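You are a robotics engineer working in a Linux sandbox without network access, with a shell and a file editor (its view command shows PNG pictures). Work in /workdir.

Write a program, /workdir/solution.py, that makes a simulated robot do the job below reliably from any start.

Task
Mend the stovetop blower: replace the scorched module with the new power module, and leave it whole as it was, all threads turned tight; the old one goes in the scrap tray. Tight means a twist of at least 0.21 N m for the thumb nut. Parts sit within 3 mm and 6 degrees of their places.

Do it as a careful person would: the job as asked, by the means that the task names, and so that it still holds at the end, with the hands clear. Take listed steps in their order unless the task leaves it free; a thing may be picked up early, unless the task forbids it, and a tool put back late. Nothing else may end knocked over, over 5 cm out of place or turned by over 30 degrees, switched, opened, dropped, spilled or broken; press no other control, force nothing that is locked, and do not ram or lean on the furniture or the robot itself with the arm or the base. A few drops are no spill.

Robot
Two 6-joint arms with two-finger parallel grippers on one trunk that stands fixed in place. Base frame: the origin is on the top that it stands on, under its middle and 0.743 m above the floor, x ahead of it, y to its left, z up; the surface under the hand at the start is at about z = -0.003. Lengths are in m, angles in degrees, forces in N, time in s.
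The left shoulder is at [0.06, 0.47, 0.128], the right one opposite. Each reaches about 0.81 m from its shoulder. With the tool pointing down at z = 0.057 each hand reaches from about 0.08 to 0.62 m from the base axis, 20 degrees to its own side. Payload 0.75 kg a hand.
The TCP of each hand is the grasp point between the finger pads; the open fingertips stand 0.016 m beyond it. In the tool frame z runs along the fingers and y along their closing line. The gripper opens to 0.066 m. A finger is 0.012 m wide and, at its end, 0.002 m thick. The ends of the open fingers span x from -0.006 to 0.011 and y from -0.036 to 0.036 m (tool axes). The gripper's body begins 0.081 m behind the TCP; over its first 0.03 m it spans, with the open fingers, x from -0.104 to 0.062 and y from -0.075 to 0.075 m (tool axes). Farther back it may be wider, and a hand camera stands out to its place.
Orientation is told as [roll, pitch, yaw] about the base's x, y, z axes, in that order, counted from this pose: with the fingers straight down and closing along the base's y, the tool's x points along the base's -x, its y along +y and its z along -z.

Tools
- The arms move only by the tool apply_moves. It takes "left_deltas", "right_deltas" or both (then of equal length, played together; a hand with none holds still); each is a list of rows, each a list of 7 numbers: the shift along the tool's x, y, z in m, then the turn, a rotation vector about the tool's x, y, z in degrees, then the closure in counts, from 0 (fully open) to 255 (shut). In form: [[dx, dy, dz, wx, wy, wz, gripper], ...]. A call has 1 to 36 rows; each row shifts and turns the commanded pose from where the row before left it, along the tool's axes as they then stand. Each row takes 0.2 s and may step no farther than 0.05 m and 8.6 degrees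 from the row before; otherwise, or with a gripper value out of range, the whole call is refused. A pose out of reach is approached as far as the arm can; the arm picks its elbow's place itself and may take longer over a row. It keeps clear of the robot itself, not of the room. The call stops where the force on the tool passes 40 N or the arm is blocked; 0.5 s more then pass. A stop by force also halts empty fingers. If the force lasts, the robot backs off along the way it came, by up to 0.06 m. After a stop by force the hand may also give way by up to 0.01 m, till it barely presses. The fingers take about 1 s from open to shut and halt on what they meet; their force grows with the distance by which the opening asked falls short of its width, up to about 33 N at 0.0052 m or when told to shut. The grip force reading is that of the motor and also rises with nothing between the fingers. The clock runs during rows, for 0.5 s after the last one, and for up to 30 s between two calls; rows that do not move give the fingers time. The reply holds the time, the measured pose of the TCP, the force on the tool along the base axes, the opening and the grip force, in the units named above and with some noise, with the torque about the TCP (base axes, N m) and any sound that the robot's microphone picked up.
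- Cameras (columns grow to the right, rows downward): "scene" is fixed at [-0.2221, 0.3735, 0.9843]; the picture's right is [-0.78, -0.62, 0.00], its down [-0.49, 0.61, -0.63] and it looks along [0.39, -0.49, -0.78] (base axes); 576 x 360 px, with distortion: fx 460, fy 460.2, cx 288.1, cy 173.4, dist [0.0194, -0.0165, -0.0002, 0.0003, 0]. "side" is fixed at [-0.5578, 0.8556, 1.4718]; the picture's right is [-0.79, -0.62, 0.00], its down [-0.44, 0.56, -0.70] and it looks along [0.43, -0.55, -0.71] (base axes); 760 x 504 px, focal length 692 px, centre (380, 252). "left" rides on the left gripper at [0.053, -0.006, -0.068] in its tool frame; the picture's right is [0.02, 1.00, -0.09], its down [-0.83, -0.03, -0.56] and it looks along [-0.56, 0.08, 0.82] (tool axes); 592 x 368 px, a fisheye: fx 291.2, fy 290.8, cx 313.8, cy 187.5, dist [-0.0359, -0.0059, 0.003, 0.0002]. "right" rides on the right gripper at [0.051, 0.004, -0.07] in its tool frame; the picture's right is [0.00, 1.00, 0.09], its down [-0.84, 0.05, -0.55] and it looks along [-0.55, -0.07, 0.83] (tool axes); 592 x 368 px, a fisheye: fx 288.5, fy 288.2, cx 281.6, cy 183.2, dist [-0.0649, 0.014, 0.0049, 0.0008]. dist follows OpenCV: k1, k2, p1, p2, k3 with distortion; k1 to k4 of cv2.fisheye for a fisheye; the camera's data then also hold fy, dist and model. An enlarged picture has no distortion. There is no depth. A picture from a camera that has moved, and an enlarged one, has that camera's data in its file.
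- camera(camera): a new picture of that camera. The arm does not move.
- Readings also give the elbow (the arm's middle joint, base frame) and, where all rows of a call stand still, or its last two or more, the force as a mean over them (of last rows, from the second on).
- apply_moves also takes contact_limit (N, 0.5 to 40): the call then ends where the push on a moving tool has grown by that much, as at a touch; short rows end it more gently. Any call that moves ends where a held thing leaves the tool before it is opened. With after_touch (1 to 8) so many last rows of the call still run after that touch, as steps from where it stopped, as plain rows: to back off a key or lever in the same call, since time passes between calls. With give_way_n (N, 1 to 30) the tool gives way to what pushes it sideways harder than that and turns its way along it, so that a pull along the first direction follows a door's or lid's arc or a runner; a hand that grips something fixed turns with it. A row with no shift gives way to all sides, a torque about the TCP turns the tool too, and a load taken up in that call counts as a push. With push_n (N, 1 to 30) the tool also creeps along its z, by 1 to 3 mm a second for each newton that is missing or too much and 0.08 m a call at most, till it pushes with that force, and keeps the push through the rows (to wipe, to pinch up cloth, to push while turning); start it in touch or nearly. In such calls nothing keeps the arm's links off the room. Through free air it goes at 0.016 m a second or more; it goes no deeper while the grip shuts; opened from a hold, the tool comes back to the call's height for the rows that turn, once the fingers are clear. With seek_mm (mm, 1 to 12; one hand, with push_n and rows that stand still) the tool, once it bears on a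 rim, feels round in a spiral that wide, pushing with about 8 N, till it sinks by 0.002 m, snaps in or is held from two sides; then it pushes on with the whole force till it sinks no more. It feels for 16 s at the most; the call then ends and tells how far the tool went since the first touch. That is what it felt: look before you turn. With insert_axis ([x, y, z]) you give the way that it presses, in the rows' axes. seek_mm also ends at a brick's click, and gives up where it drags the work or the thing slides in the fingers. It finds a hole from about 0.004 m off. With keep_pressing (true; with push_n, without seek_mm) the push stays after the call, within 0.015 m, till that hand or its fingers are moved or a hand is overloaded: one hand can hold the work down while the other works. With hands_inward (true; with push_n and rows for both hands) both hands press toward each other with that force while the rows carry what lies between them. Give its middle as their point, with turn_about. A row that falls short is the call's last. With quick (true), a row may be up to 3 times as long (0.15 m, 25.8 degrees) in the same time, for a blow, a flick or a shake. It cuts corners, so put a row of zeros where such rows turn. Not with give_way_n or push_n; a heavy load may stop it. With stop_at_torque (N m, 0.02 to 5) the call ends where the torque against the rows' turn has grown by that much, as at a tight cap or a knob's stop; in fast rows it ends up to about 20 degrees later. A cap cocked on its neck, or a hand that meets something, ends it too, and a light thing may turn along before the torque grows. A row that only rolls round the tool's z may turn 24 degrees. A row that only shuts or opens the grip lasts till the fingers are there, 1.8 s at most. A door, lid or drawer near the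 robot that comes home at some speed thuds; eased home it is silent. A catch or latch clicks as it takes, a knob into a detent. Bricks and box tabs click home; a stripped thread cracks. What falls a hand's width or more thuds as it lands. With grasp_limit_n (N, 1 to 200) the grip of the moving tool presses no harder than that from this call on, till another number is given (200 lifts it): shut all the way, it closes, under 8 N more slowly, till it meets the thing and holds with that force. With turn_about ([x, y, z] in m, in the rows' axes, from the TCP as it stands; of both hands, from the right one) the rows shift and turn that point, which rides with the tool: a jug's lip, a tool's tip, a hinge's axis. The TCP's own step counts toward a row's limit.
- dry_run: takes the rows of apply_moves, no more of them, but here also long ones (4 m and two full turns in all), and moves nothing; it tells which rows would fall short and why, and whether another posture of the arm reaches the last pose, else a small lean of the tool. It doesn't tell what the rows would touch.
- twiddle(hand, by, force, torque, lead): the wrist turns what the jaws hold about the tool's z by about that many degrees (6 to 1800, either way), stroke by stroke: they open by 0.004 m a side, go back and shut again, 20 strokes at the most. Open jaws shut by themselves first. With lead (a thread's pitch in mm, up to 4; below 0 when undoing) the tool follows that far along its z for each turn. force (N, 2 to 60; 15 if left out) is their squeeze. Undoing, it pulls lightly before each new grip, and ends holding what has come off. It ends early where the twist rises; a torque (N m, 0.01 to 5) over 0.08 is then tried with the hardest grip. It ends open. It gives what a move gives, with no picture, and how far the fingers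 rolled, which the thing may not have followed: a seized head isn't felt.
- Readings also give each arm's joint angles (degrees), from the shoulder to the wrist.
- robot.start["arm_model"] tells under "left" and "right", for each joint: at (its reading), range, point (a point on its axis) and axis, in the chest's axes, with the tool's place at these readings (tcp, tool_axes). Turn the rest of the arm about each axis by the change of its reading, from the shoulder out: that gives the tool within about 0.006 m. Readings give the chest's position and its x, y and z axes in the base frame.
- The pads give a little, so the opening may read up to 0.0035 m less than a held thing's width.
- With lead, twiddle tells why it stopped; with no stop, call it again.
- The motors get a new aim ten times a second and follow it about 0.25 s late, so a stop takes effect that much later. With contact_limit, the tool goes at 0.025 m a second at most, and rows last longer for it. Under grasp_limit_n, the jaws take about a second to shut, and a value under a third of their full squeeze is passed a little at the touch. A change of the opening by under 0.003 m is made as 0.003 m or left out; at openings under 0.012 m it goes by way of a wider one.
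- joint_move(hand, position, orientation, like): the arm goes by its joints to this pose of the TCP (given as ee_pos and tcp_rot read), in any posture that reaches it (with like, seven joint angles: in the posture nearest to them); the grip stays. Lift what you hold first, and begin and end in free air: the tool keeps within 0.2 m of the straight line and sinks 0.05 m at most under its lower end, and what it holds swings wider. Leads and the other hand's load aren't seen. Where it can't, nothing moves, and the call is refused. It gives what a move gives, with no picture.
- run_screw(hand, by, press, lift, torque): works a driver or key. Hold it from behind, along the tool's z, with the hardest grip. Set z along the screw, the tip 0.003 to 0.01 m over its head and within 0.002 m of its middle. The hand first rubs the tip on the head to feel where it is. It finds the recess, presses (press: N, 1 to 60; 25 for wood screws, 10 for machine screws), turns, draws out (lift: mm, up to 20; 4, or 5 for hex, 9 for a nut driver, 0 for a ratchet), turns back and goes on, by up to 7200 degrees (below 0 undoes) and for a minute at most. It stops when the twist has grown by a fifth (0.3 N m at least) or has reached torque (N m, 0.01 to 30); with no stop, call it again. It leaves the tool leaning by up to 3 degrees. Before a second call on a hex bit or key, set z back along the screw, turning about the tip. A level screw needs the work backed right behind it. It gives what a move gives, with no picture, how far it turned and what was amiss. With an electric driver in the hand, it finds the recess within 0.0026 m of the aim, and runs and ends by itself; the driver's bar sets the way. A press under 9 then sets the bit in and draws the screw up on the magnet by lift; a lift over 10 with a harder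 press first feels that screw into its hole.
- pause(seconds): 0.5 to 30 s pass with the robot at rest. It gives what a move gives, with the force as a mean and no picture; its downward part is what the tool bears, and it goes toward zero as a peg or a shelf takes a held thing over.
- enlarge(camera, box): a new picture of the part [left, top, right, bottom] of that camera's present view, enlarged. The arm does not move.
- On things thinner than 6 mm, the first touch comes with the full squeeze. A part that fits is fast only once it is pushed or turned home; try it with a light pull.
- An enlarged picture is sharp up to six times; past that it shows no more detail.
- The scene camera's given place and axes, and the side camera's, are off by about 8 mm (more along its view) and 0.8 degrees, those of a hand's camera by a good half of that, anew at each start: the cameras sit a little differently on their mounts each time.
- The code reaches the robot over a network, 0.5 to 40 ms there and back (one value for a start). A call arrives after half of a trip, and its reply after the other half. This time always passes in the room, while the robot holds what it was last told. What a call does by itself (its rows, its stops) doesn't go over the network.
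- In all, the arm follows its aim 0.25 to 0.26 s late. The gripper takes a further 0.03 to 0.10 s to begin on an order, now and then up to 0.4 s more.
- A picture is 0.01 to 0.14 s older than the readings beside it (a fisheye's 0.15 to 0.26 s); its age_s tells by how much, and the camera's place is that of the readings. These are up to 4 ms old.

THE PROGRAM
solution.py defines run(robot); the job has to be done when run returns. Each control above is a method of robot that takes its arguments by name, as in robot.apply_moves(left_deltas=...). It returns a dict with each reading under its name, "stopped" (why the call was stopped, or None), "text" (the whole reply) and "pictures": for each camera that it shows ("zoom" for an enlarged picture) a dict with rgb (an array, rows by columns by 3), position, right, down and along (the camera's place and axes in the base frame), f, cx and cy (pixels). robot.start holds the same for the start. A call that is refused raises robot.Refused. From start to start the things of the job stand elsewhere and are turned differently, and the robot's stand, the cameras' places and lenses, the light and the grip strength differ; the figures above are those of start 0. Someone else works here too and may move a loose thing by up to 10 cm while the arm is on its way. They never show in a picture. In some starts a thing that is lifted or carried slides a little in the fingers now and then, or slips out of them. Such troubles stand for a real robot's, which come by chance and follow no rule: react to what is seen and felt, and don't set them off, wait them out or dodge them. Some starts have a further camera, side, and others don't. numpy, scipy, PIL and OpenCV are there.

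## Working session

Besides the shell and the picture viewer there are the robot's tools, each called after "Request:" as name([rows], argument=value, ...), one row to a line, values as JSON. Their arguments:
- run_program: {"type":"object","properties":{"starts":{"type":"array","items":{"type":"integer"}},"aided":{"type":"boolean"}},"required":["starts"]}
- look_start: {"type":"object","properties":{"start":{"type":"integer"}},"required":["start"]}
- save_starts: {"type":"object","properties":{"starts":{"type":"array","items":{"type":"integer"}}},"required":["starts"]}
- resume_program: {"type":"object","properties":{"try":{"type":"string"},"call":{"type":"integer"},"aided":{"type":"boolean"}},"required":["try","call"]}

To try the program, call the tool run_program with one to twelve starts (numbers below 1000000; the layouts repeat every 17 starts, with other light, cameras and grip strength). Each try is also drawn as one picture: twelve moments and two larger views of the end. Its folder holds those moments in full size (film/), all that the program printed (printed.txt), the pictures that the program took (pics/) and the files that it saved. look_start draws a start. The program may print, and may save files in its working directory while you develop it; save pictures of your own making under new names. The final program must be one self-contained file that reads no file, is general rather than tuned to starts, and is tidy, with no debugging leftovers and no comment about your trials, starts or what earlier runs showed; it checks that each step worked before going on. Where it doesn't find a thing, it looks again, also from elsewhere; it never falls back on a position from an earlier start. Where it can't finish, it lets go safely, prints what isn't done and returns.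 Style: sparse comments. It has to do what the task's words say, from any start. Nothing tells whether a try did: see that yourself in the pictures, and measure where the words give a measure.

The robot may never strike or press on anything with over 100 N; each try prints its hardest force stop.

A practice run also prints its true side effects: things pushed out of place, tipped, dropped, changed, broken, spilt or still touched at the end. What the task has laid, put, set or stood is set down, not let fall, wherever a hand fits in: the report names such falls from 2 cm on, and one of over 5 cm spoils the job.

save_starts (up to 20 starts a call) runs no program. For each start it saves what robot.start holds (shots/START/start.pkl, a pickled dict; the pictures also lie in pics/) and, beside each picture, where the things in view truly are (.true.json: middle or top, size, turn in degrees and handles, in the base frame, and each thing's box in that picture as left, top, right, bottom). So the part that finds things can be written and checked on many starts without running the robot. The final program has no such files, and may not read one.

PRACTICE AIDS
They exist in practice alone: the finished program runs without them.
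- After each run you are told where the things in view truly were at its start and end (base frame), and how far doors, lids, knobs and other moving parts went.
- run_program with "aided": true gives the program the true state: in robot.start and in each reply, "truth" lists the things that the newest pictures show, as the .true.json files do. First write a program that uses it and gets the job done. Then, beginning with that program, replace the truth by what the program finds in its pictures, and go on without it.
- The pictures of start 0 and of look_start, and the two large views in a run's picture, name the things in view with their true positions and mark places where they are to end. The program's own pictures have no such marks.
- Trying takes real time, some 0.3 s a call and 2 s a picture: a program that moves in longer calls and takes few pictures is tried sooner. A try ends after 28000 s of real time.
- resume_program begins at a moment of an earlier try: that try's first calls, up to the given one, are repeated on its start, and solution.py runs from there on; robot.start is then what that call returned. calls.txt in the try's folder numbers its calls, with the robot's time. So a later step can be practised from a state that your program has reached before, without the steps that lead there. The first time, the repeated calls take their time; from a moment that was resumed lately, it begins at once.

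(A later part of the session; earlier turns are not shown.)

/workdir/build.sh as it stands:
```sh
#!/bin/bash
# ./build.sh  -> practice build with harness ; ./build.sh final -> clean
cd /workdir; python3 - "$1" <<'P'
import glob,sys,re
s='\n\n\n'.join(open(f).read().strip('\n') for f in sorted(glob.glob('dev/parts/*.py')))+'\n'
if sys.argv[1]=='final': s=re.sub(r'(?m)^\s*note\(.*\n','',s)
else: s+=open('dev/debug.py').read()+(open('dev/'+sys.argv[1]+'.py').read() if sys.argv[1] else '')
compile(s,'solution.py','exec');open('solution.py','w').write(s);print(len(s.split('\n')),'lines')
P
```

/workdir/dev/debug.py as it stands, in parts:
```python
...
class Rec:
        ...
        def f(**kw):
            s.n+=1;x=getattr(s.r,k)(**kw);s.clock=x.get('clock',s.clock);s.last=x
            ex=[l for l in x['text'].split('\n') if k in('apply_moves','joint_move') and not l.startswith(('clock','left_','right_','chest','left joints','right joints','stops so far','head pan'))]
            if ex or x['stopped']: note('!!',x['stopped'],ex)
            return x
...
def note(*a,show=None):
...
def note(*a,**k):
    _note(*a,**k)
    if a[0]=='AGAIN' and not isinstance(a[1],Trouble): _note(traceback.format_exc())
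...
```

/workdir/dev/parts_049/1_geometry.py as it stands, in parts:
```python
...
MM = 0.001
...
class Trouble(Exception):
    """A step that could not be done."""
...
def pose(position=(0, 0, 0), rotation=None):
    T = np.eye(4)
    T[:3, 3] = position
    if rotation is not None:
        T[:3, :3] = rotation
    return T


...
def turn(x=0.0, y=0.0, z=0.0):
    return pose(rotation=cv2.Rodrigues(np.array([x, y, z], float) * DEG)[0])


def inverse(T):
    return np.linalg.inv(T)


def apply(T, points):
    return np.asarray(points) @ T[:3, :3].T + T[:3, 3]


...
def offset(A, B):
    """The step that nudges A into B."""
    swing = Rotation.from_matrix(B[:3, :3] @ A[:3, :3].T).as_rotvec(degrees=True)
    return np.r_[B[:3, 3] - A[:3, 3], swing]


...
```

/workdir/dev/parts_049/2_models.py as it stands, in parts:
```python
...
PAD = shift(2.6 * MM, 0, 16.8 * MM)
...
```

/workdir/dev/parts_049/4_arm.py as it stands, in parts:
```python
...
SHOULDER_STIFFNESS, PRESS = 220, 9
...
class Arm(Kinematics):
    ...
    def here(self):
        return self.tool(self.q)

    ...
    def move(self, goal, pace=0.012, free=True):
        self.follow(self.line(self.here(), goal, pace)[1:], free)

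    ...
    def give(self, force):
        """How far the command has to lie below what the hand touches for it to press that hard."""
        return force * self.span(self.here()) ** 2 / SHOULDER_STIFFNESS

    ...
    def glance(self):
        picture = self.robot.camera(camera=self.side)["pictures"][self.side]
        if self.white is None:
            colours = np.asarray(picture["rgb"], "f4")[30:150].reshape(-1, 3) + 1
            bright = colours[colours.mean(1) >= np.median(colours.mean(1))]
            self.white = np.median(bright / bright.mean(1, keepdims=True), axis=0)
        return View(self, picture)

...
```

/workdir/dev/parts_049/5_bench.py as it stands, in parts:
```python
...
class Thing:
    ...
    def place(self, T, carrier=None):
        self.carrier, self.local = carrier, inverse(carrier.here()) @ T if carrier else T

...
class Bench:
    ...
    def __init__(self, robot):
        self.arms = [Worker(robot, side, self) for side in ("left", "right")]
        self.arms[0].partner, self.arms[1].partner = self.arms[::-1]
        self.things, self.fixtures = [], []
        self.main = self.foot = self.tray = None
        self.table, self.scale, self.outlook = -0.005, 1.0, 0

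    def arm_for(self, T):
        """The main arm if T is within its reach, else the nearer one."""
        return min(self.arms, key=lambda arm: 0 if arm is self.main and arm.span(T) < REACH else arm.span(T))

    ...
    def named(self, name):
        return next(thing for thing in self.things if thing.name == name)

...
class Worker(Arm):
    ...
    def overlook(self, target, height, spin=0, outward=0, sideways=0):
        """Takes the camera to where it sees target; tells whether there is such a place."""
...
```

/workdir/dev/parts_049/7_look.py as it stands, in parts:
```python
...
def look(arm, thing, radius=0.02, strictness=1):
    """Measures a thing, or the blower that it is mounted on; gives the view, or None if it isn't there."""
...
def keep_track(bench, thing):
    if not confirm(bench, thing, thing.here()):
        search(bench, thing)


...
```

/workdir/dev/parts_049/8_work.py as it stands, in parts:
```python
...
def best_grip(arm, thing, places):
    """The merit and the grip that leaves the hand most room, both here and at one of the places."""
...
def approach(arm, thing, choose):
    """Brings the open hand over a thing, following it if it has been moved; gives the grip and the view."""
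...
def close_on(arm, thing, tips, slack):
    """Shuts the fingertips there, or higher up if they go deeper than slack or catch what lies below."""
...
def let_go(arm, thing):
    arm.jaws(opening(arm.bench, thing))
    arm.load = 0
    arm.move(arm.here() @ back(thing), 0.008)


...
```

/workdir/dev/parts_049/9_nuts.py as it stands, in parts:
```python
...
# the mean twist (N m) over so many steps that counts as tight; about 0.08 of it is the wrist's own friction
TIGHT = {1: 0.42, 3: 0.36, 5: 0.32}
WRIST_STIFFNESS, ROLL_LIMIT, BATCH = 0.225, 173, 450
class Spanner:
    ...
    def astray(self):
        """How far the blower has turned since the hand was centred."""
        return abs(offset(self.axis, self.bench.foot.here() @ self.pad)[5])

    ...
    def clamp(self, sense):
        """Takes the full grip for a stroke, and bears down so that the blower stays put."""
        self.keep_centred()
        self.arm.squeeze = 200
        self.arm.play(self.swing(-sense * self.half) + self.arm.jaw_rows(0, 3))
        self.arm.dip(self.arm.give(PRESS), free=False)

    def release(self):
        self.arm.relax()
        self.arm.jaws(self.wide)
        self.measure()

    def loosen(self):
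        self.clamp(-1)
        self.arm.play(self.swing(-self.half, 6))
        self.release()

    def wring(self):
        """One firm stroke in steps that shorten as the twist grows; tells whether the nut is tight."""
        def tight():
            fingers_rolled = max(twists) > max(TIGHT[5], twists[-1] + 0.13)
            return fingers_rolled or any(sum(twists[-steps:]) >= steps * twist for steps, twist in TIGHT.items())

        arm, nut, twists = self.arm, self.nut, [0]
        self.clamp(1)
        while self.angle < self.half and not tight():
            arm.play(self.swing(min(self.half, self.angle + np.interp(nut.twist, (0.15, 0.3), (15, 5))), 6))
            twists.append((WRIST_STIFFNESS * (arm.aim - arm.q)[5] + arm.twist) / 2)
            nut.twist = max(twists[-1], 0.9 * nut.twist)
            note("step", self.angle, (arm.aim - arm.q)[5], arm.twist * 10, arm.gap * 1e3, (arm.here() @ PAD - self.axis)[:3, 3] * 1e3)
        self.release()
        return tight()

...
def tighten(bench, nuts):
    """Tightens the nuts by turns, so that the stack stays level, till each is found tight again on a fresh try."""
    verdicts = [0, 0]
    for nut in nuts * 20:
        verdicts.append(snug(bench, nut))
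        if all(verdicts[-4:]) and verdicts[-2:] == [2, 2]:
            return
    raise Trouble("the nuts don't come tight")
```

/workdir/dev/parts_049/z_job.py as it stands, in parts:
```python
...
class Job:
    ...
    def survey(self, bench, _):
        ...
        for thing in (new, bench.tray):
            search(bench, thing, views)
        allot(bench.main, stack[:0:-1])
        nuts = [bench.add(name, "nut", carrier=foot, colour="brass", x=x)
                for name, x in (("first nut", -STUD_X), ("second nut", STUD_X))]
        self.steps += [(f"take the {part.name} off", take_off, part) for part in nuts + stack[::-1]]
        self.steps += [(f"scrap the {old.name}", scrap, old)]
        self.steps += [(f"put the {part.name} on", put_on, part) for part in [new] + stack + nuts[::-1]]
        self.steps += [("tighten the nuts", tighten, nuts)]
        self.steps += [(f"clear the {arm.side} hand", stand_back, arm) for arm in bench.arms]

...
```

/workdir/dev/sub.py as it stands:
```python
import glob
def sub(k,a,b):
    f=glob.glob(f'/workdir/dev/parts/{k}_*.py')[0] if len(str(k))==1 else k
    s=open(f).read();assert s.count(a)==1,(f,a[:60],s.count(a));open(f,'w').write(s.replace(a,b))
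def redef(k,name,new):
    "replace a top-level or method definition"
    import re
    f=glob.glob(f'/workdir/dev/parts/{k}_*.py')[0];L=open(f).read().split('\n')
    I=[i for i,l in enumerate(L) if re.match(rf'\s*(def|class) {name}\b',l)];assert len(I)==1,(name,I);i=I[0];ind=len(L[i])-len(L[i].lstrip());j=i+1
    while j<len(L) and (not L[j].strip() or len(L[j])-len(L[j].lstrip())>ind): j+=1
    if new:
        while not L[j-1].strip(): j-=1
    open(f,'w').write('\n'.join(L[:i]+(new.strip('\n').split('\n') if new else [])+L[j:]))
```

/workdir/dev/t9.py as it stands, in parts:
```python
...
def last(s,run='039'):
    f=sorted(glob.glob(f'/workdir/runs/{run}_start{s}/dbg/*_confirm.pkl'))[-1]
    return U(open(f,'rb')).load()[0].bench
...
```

```bash
cd /workdir/dev; python3 - <<'E'
from sub import *
sub(9,'''        while self.angle < self.half and not tight():
''','''        while self.angle < self.half and not tight() and self.astray() < 9:
''')
sub(9,'''        self.release()
        return tight()
''','''            if min(twists[-3:]) > 0.18:
                look(arm, nut)
        self.release()
        skidded = self.astray() >= 9
        self.bench.skids += skidded
        return tight() or skidded and np.mean(twists[-3:]) > SKID_TIGHT
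''')
sub(9,'self.arm.give(PRESS), free','self.arm.give(PRESS + 2 * min(self.bench.skids, 2)), free')
sub(9,'"""Takes the full grip for a stroke, and bears down so that the blower stays put."""','"""Takes the full grip for a stroke, and bears down so that the blower stays put, harder once it has skidded."""')
sub(9,'TIGHT = {1: 0.42, 3: 0.36, 5: 0.32}','TIGHT, SKID_TIGHT = {1: 0.42, 3: 0.36, 5: 0.32}, 0.31')
sub(9,'''            return
    raise Trouble("the nuts don't come tight")
''','''            return
        if bench.skids > 10:
            break
    raise Trouble("the nuts don't come tight")


def straighten(bench, stance):
    """Turns the blower back by its motor if the nuts have dragged it far round."""
    foot, bracket = bench.foot, bench.named("motor bracket")
    for _ in range(6):
        angle = offset(foot.here(), stance)[5]
        if abs(angle) < 24:
            return
        arm, swing = bench.arm_for(foot.here()), turn(z=np.clip(angle, -35, 35))
        grip, _ = approach(arm, bracket, lambda: best_grip(arm, bracket, [foot.here() @ swing @ bracket.seat])[1])
        close_on(arm, bracket, bracket.here() @ grip @ PAD, 2.5 * MM)
        axis = pose(foot.here()[:3, 3])
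        arm.move(axis @ swing @ inverse(axis) @ arm.here(), 0.003, free=False)
        foot.place(foot.here() @ swing)
        let_go(arm, bracket)
        keep_track(bench, foot)
    raise Trouble("the blower doesn't turn back")
''')
sub(5,'self.table, self.scale, self.outlook = -0.005, 1.0, 0','self.table, self.scale, self.outlook, self.skids = -0.005, 1.0, 0, 0')
sub('z','''[("tighten the nuts", tighten, nuts)]''','''[("tighten the nuts", tighten, nuts), ("turn the blower as it stood", straighten, T)]''')
E
cat > x3.py <<'E'

# ---- practice only: tighten with a weak press, then turn the blower away and back
START=int(os.getcwd().split('start')[-1])
def report(bench,tag):
    bench.main.overlook(apply(bench.foot.here(),[0,0,.1]),.34);bench.main.glance()
    T=REC.last['truth'];f=next((t for t in T if t['name']=='motor bracket'),None)
    print(tag,'skids',bench.skids,'yaw',f and f['yaw'],f and f['centre'],'nuts',[(round((t['yaw']-f['yaw'])%360,1),t['centre'][2]) for t in T if 'nut' in t['name']] if f else '',REC.n)
def weak(bench,p):
    global PRESS;PRESS=p
_survey=Job.survey
def survey(s,bench,_):
    _survey(s,bench,_);nuts=[x[2] for x in s.steps if x[1] is tighten][0];T=bench.foot.here()
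    s.steps[1:]=[('',a,b) for a,b in ((report,'start'),(weak,3),(tighten,nuts),(report,'tight'),(straighten,T@turn(z=-55)),(report,'away'),(straighten,T),(report,'back'))]+s.steps[-2:]
Job.survey=survey
E
cd ..; ./build.sh x3
```

```text
2281 lines
```

Request:
run_program(starts=[539,542,544,537,550,553,545,541], aided=true)

```text
start 539: the program ran to its end; ended at 458 s after 257 calls; force stops 0; side effects: none; picture: runs/050_start539/film.png
truly, at the start (base frame, m): blower foot middle [0.092, -0.126, 0.072], turned -137.0 degrees; power module middle [0.207, -0.093, 0.004], turned -137.0 degrees; heat sink middle [0.092, -0.126, 0.108], turned -137.0 degrees; motor bracket middle [0.084, -0.117, 0.144], turned -137.0 degrees; propeller middle [0.064, -0.097, 0.15], turned -137.0 degrees; thumb nut middle [0.126, -0.094, 0.141], turned -137.0 degrees; thumb nut middle [0.058, -0.159, 0.141], turned 100.0 degrees; scrap top [0.237, -0.335, 0.003], turned -92.0 degrees; leaflet middle [0.39, 0.294, 0.133], turned -91.0 degrees; scrap tray middle [0.237, -0.335, 0.011], turned -92.0 degrees
truly, at the end (base frame, m): blower foot middle [0.086, -0.117, 0.072], turned -156.0 degrees; power module middle [0.207, -0.093, 0.004], turned -137.0 degrees; copper plate middle [0.086, -0.117, 0.087], turned -157.0 degrees; heat sink middle [0.086, -0.117, 0.108], turned -157.0 degrees; motor bracket middle [0.081, -0.106, 0.144], turned -155.0 degrees; propeller middle [0.069, -0.08, 0.15], turned -155.0 degrees; thumb nut middle [0.129, -0.098, 0.141], turned -156.0 degrees; thumb nut middle [0.043, -0.136, 0.141], turned -156.0 degrees; scorched module middle [0.086, -0.117, 0.077], turned -156.0 degrees; scrap top [0.237, -0.335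, 0.003], turned -92.0 degrees; leaflet middle [0.39, 0.294, 0.133], turned -91.0 degrees; scrap tray middle [0.237, -0.335, 0.011], turned -92.0 degrees
start skids 0 yaw -137.0 [0.084, -0.117, 0.144] nuts [(0.0, 0.141), (237.0, 0.141)] 75
tight skids 1 yaw -157.0 [0.081, -0.106, 0.144] nuts [(0.0, 0.141), (0.0, 0.141)] 225
away skids 1 yaw 171.0 [0.088, -0.105, 0.144] nuts [(1.0, 0.141), (1.0, 0.141)] 239
back skids 1 yaw -155.0 [0.081, -0.106, 0.144] nuts [(359.0, 0.141), (359.0, 0.141)] 256
The blower is mended, and the scorched module is in the scrap tray.
257 calls 471 s

start 542: the program ran to its end; ended at 682 s after 424 calls; force stops 0; side effects: none; picture: runs/050_start542/film.png
truly, at the start (base frame, m): blower foot middle [0.163, -0.01, 0.07], turned -66.0 degrees; power module middle [0.177, 0.148, 0.003], turned 120.0 degrees; copper plate middle [0.163, -0.01, 0.084], turned -66.0 degrees; heat sink middle [0.163, -0.01, 0.105], turned -66.0 degrees; motor bracket middle [0.152, -0.015, 0.141], turned -66.0 degrees; propeller middle [0.127, -0.026, 0.146], turned -66.0 degrees; thumb nut middle [0.145, 0.032, 0.137], turned -66.0 degrees; thumb nut middle [0.182, -0.052, 0.139], turned 33.0 degrees; scorched module middle [0.163, -0.01, 0.075], turned -66.0 degrees; scrap top [0.196, -0.244, 0.001], turned -96.0 degrees; scrap tray middle [0.196, -0.244, 0.009], turned -96.0 degrees; leaflet middle [0.394, 0.283, 0.129], turned -91.0 degrees
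truly, at the end (base frame, m): blower foot middle [0.132, -0.009, 0.07], turned -77.0 degrees; power module middle [0.177, 0.148, 0.003], turned 120.0 degrees; copper plate middle [0.131, -0.009, 0.084], turned -77.0 degrees; heat sink middle [0.131, -0.009, 0.105], turned -77.0 degrees; motor bracket middle [0.12, -0.012, 0.141], turned -76.0 degrees; propeller middle [0.093, -0.019, 0.146], turned -76.0 degrees; thumb nut middle [0.121, 0.036, 0.137], turned -77.0 degrees; thumb nut middle [0.142, -0.054, 0.137], turned -77.0 degrees; scorched module middle [0.132, -0.009, 0.075], turned -77.0 degrees; scrap top [0.196, -0.244, 0.001], turned -96.0 degrees; leaflet middle [0.394, 0.283, 0.129], turned -91.0 degrees; scrap tray middle [0.196, -0.244, 0.009], turned -96.0 degrees
start skids 0 yaw -66.0 [0.152, -0.015, 0.141] nuts [(0.0, 0.137), (99.0, 0.139)] 79
tight skids 2 yaw -109.0 [0.12, -0.003, 0.141] nuts [(0.0, 0.137), (0.0, 0.137)] 400
away skids 2 yaw -109.0 [0.12, -0.003, 0.141] nuts [(0.0, 0.137), (0.0, 0.137)] 402
back skids 2 yaw -76.0 [0.12, -0.012, 0.141] nuts [(359.0, 0.137), (359.0, 0.137)] 423
The blower is mended, and the scorched module is in the scrap tray.
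424 calls 761 s

start 544: the program ran to its end; ended at 517 s after 290 calls; force stops 0; side effects: none; picture: runs/050_start544/film.png
truly, at the start (base frame, m): blower foot middle [0.129, 0.068, 0.077], turned -10.0 degrees; power module middle [0.099, -0.051, 0.003], turned -172.0 degrees; copper plate middle [0.129, 0.068, 0.093], turned -10.0 degrees; heat sink middle [0.129, 0.068, 0.117], turned -10.0 degrees; motor bracket middle [0.126, 0.055, 0.156], turned -10.0 degrees; propeller middle [0.121, 0.025, 0.162], turned -10.0 degrees; thumb nut middle [0.078, 0.077, 0.152], turned -10.0 degrees; thumb nut middle [0.179, 0.059, 0.153], turned 65.0 degrees; scorched module middle [0.129, 0.068, 0.083], turned -10.0 degrees; scrap top [0.069, -0.234, 0.0], turned 6.0 degrees; leaflet middle [0.449, 0.2, 0.136], turned -81.0 degrees; scrap tray middle [0.069, -0.234, 0.009], turned 6.0 degrees
truly, at the end (base frame, m): blower foot middle [0.132, 0.068, 0.077], turned -21.0 degrees; power module middle [0.099, -0.051, 0.003], turned -172.0 degrees; copper plate middle [0.132, 0.068, 0.093], turned -21.0 degrees; heat sink middle [0.132, 0.068, 0.117], turned -21.0 degrees; motor bracket middle [0.126, 0.056, 0.156], turned -20.0 degrees; propeller middle [0.116, 0.027, 0.162], turned -20.0 degrees; thumb nut middle [0.084, 0.086, 0.152], turned -21.0 degrees; thumb nut middle [0.18, 0.05, 0.152], turned -21.0 degrees; scorched module middle [0.132, 0.068, 0.083], turned -21.0 degrees; scrap top [0.069, -0.234, 0.0], turned 6.0 degrees; leaflet middle [0.449, 0.2, 0.136], turned -81.0 degrees; scrap tray middle [0.069, -0.234, 0.009], turned 6.0 degrees
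start skids 0 yaw -10.0 [0.126, 0.055, 0.156] nuts [(0.0, 0.152), (75.0, 0.153)] 78
tight skids 0 yaw -18.0 [0.127, 0.053, 0.156] nuts [(0.0, 0.152), (0.0, 0.152)] 260
away skids 0 yaw -51.0 [0.122, 0.06, 0.156] nuts [(1.0, 0.152), (1.0, 0.152)] 274
back skids 0 yaw -20.0 [0.126, 0.056, 0.156] nuts [(359.0, 0.152), (359.0, 0.152)] 289
The blower is mended, and the scorched module is in the scrap tray.
290 calls 522 s

start 537: the program ran to its end; ended at 755 s after 474 calls; force stops 0; side effects: none; picture: runs/050_start537/film.png
truly, at the start (base frame, m): blower foot middle [0.131, 0.097, 0.071], turned -32.0 degrees; power module middle [0.106, -0.274, 0.004], turned 159.0 degrees; copper plate middle [0.131, 0.097, 0.085], turned -32.0 degrees; heat sink middle [0.131, 0.097, 0.107], turned -32.0 degrees; motor bracket middle [0.125, 0.087, 0.142], turned -32.0 degrees; propeller middle [0.11, 0.063, 0.147], turned -32.0 degrees; thumb nut middle [0.092, 0.122, 0.14], turned 25.0 degrees; thumb nut middle [0.17, 0.072, 0.14], turned -42.0 degrees; scorched module middle [0.131, 0.097, 0.076], turned -32.0 degrees; scrap top [0.254, -0.13, 0.002], turned 128.0 degrees; leaflet middle [0.421, 0.205, 0.123], turned -103.0 degrees
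truly, at the end (base frame, m): blower foot middle [0.12, 0.087, 0.071], turned -52.0 degrees; power module middle [0.106, -0.274, 0.004], turned 159.0 degrees; copper plate middle [0.12, 0.087, 0.085], turned -52.0 degrees; heat sink middle [0.12, 0.087, 0.107], turned -52.0 degrees; motor bracket middle [0.111, 0.08, 0.142], turned -51.0 degrees; propeller middle [0.089, 0.063, 0.147], turned -51.0 degrees; thumb nut middle [0.092, 0.124, 0.139], turned -52.0 degrees; thumb nut middle [0.149, 0.051, 0.139], turned -52.0 degrees; scorched module middle [0.12, 0.087, 0.076], turned -52.0 degrees; scrap top [0.254, -0.13, 0.002], turned 128.0 degrees; leaflet middle [0.421, 0.205, 0.123], turned -103.0 degrees; scrap tray middle [0.254, -0.13, 0.01], turned 128.0 degrees
start skids 0 yaw -32.0 [0.125, 0.087, 0.142] nuts [(57.0, 0.14), (350.0, 0.14)] 74
tight skids 1 yaw -62.0 [0.111, 0.082, 0.142] nuts [(0.0, 0.139), (0.0, 0.139)] 442
away skids 1 yaw -85.0 [0.11, 0.086, 0.142] nuts [(0.0, 0.139), (0.0, 0.139)] 456
back skids 1 yaw -51.0 [0.111, 0.08, 0.142] nuts [(359.0, 0.139), (359.0, 0.139)] 473
The blower is mended, and the scorched module is in the scrap tray.
474 calls 881 s

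start 550: the program ran to its end; ended at 704 s after 385 calls; force stops 0; side effects: none; picture: runs/050_start550/film.png
truly, at the start (base frame, m): blower foot middle [0.285, 0.029, 0.07], turned -86.0 degrees; power module middle [0.08, 0.072, 0.0], turned 7.0 degrees; copper plate middle [0.285, 0.029, 0.086], turned -86.0 degrees; heat sink middle [0.285, 0.029, 0.108], turned -86.0 degrees; motor bracket middle [0.273, 0.028, 0.146], turned -86.0 degrees; propeller middle [0.244, 0.026, 0.151], turned -86.0 degrees; thumb nut middle [0.282, 0.078, 0.142], turned -86.0 degrees; thumb nut middle [0.289, -0.02, 0.143], turned -161.0 degrees; scrap top [0.147, -0.274, -0.002], turned -79.0 degrees; leaflet middle [0.462, 0.165, 0.121], turned -95.0 degrees; scrap tray middle [0.147, -0.274, 0.006], turned -79.0 degrees
truly, at the end (base frame, m): blower foot middle [0.282, 0.027, 0.07], turned -104.0 degrees; power module middle [0.08, 0.072, 0.0], turned 7.0 degrees; copper plate middle [0.282, 0.027, 0.086], turned -104.0 degrees; heat sink middle [0.282, 0.027, 0.108], turned -104.0 degrees; motor bracket middle [0.269, 0.03, 0.146], turned -103.0 degrees; propeller middle [0.241, 0.037, 0.151], turned -103.0 degrees; thumb nut middle [0.293, 0.075, 0.142], turned -104.0 degrees; thumb nut middle [0.27, -0.02, 0.142], turned -104.0 degrees; scrap top [0.147, -0.274, -0.002], turned -79.0 degrees; scrap tray middle [0.147, -0.274, 0.006], turned -79.0 degrees; leaflet middle [0.462, 0.165, 0.121], turned -95.0 degrees
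start skids 0 yaw -86.0 [0.273, 0.028, 0.146] nuts [(0.0, 0.142), (285.0, 0.143)] 79
tight skids 0 yaw -103.0 [0.27, 0.032, 0.146] nuts [(0.0, 0.142), (0.0, 0.142)] 346
away skids 0 yaw -136.0 [0.272, 0.037, 0.146] nuts [(1.0, 0.142), (1.0, 0.142)] 364
back skids 0 yaw -103.0 [0.269, 0.03, 0.146] nuts [(359.0, 0.142), (359.0, 0.142)] 384
The blower is mended, and the scorched module is in the scrap tray.
385 calls 692 s

start 553: the program ran to its end; ended at 644 s after 377 calls; force stops 0; side effects: none; picture: runs/050_start553/film.png
truly, at the start (base frame, m): blower foot middle [0.136, -0.013, 0.077], turned -100.0 degrees; power module middle [0.043, -0.113, 0.002], turned -159.0 degrees; copper plate middle [0.136, -0.013, 0.093], turned -100.0 degrees; heat sink middle [0.136, -0.013, 0.117], turned -100.0 degrees; motor bracket middle [0.123, -0.01, 0.157], turned -100.0 degrees; propeller middle [0.093, -0.005, 0.163], turned -100.0 degrees; thumb nut middle [0.146, 0.038, 0.155], turned -116.0 degrees; thumb nut middle [0.127, -0.064, 0.153], turned -100.0 degrees; scorched module middle [0.136, -0.013, 0.083], turned -100.0 degrees; scrap top [0.222, -0.257, 0.0], turned -89.0 degrees; leaflet middle [0.326, 0.369, 0.12], turned -76.0 degrees; scrap tray middle [0.222, -0.257, 0.008], turned -89.0 degrees
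truly, at the end (base frame, m): blower foot middle [0.136, -0.01, 0.077], turned -120.0 degrees; power module middle [0.043, -0.113, 0.002], turned -159.0 degrees; copper plate middle [0.136, -0.01, 0.093], turned -120.0 degrees; heat sink middle [0.136, -0.01, 0.117], turned -120.0 degrees; motor bracket middle [0.125, -0.003, 0.157], turned -119.0 degrees; propeller middle [0.098, 0.012, 0.163], turned -119.0 degrees; thumb nut middle [0.162, 0.035, 0.153], turned -120.0 degrees; thumb nut middle [0.11, -0.055, 0.153], turned -120.0 degrees; scorched module middle [0.136, -0.01, 0.083], turned -119.0 degrees; scrap top [0.222, -0.257, 0.0], turned -89.0 degrees; leaflet middle [0.326, 0.369, 0.12], turned -76.0 degrees; scrap tray middle [0.222, -0.257, 0.008], turned -89.0 degrees
start skids 0 yaw -100.0 [0.123, -0.01, 0.157] nuts [(344.0, 0.155), (0.0, 0.153)] 75
tight skids 0 yaw -100.0 [0.125, -0.007, 0.157] nuts [(0.0, 0.153), (0.0, 0.153)] 336
away skids 0 yaw -150.0 [0.127, 0.002, 0.157] nuts [(1.0, 0.153), (1.0, 0.153)] 363
back skids 0 yaw -119.0 [0.125, -0.003, 0.157] nuts [(359.0, 0.153), (359.0, 0.153)] 376
The blower is mended, and the scorched module is in the scrap tray.
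377 calls 706 s

start 545: the program ran to its end; ended at 579 s after 345 calls; force stops 0; side effects: none; picture: runs/050_start545/film.png
truly, at the start (base frame, m): blower foot middle [0.257, -0.101, 0.076], turned -91.0 degrees; power module middle [0.273, 0.095, -0.001], turned 111.0 degrees; copper plate middle [0.257, -0.101, 0.093], turned -91.0 degrees; heat sink middle [0.257, -0.101, 0.117], turned -91.0 degrees; motor bracket middle [0.243, -0.101, 0.158], turned -91.0 degrees; propeller middle [0.212, -0.1, 0.164], turned -91.0 degrees; thumb nut middle [0.259, -0.048, 0.155], turned -61.0 degrees; thumb nut middle [0.256, -0.154, 0.154], turned -91.0 degrees; scorched module middle [0.257, -0.101, 0.082], turned -91.0 degrees; scrap top [0.218, -0.299, -0.004], turned -89.0 degrees; scrap tray middle [0.218, -0.299, 0.004], turned -89.0 degrees; leaflet middle [0.481, 0.306, 0.118], turned -78.0 degrees
truly, at the end (base frame, m): blower foot middle [0.258, -0.1, 0.076], turned -112.0 degrees; power module middle [0.273, 0.095, -0.001], turned 111.0 degrees; copper plate middle [0.258, -0.1, 0.093], turned -111.0 degrees; heat sink middle [0.258, -0.1, 0.117], turned -111.0 degrees; motor bracket middle [0.245, -0.096, 0.158], turned -111.0 degrees; propeller middle [0.215, -0.085, 0.164], turned -111.0 degrees; thumb nut middle [0.277, -0.051, 0.154], turned -112.0 degrees; thumb nut middle [0.238, -0.15, 0.154], turned -112.0 degrees; scorched module middle [0.258, -0.1, 0.082], turned -111.0 degrees; scrap top [0.218, -0.299, -0.004], turned -89.0 degrees; scrap tray middle [0.218, -0.299, 0.004], turned -89.0 degrees; leaflet middle [0.481, 0.306, 0.118], turned -78.0 degrees
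start skids 0 yaw -91.0 [0.243, -0.101, 0.158] nuts [(30.0, 0.155), (0.0, 0.154)] 76
tight skids 0 yaw -92.0 [0.244, -0.101, 0.158] nuts [(0.0, 0.154), (0.0, 0.154)] 300
away skids 0 yaw -143.0 [0.248, -0.088, 0.158] nuts [(1.0, 0.154), (1.0, 0.154)] 328
back skids 0 yaw -111.0 [0.245, -0.096, 0.158] nuts [(359.0, 0.154), (359.0, 0.154)] 344
The blower is mended, and the scorched module is in the scrap tray.
345 calls 650 s

start 541: the program ran to its end; ended at 695 s after 422 calls; force stops 0; side effects: none; picture: runs/050_start541/film.png
truly, at the start (base frame, m): blower foot middle [0.083, 0.171, 0.07], turned -122.0 degrees; power module middle [0.204, -0.013, 0.003], turned -113.0 degrees; copper plate middle [0.083, 0.171, 0.085], turned -122.0 degrees; heat sink middle [0.083, 0.171, 0.107], turned -122.0 degrees; motor bracket middle [0.073, 0.177, 0.143], turned -122.0 degrees; propeller middle [0.049, 0.192, 0.148], turned -122.0 degrees; thumb nut middle [0.108, 0.21, 0.139], turned -122.0 degrees; thumb nut middle [0.059, 0.131, 0.141], turned -42.0 degrees; scorched module middle [0.083, 0.171, 0.076], turned -122.0 degrees; scrap top [0.158, -0.248, 0.001], turned -89.0 degrees; leaflet middle [0.382, 0.276, 0.14], turned -96.0 degrees; scrap tray middle [0.158, -0.248, 0.009], turned -89.0 degrees
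truly, at the end (base frame, m): blower foot middle [0.071, 0.184, 0.07], turned -133.0 degrees; power module middle [0.204, -0.013, 0.003], turned -113.0 degrees; heat sink middle [0.071, 0.184, 0.107], turned -133.0 degrees; motor bracket middle [0.062, 0.192, 0.143], turned -133.0 degrees; propeller middle [0.041, 0.211, 0.148], turned -133.0 degrees; thumb nut middle [0.103, 0.218, 0.139], turned -133.0 degrees; thumb nut middle [0.038, 0.15, 0.139], turned -133.0 degrees; scorched module middle [0.071, 0.184, 0.076], turned -133.0 degrees; scrap top [0.158, -0.248, 0.001], turned -89.0 degrees; leaflet middle [0.382, 0.276, 0.14], turned -96.0 degrees; scrap tray middle [0.158, -0.248, 0.009], turned -89.0 degrees
start skids 0 yaw -122.0 [0.073, 0.177, 0.143] nuts [(0.0, 0.139), (80.0, 0.141)] 73
tight skids 2 yaw -166.0 [0.069, 0.196, 0.143] nuts [(0.0, 0.139), (0.0, 0.139)] 403
away skids 2 yaw -166.0 [0.069, 0.196, 0.143] nuts [(0.0, 0.139), (0.0, 0.139)] 405
back skids 2 yaw -133.0 [0.062, 0.192, 0.143] nuts [(0.0, 0.139), (0.0, 0.139)] 421
The blower is mended, and the scorched module is in the scrap tray.
422 calls 772 s
```

```bash
cd /workdir; ./build.sh final; grep -c "note(" solution.py; grep -nE "truth|open\(|pickle|os\." solution.py | head; cp -r dev/parts dev/parts_051; cp solution.py dev/sol_051.py; rm -rf runs/050*/pics runs/050*/dbg runs/049*/pics; du -sh .; grep -n "^ *#" solution.py | cut -c1-170
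```

```text
2167 lines
0
1.9G	.
32:# ---------------------------------------------------------------- poses
85:# ---------------------------------------------------------------- shapes
173:# ---------------------------------------------------------------- the parts, in mm at scale 1
246:# ---------------------------------------------------------------- vision
439:# ---------------------------------------------------------------- arms
448:# base shift and tilt, joint offsets, camera shift and turn
675:# ---------------------------------------------------------------- the bench and the ways across it
862:# ---------------------------------------------------------------- finding things
979:# ---------------------------------------------------------------- keeping track of things
985:# other ways in which a part may lie (degrees about its x), each with the point to grip (mm),
986:# the hand's turns, and the angle at which to let it go so that it settles further on
1261:# ---------------------------------------------------------------- handling
1263:# where the fingertips go (mm), the hand's turns, the widths to be felt (mm), the squeeze (N) and the weight (kg)
1270:# leans of the hand (degrees), each with the clearance that it has to gain (mm)
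1273:# how far a part may be seen off its seat: sideways and in height (mm), and turned (degrees)
1275:# depths (mm) at which a part is checked on its way down the studs
1484:        # the module beneath is just as wide, so the fingertips have to stay above it
1763:# ---------------------------------------------------------------- the thumb nuts
1765:# the mean twist (N m) over so many steps that counts as tight; about 0.08 of it is the wrist's own friction
1982:# ---------------------------------------------------------------- mishaps
2046:# ---------------------------------------------------------------- the job
```

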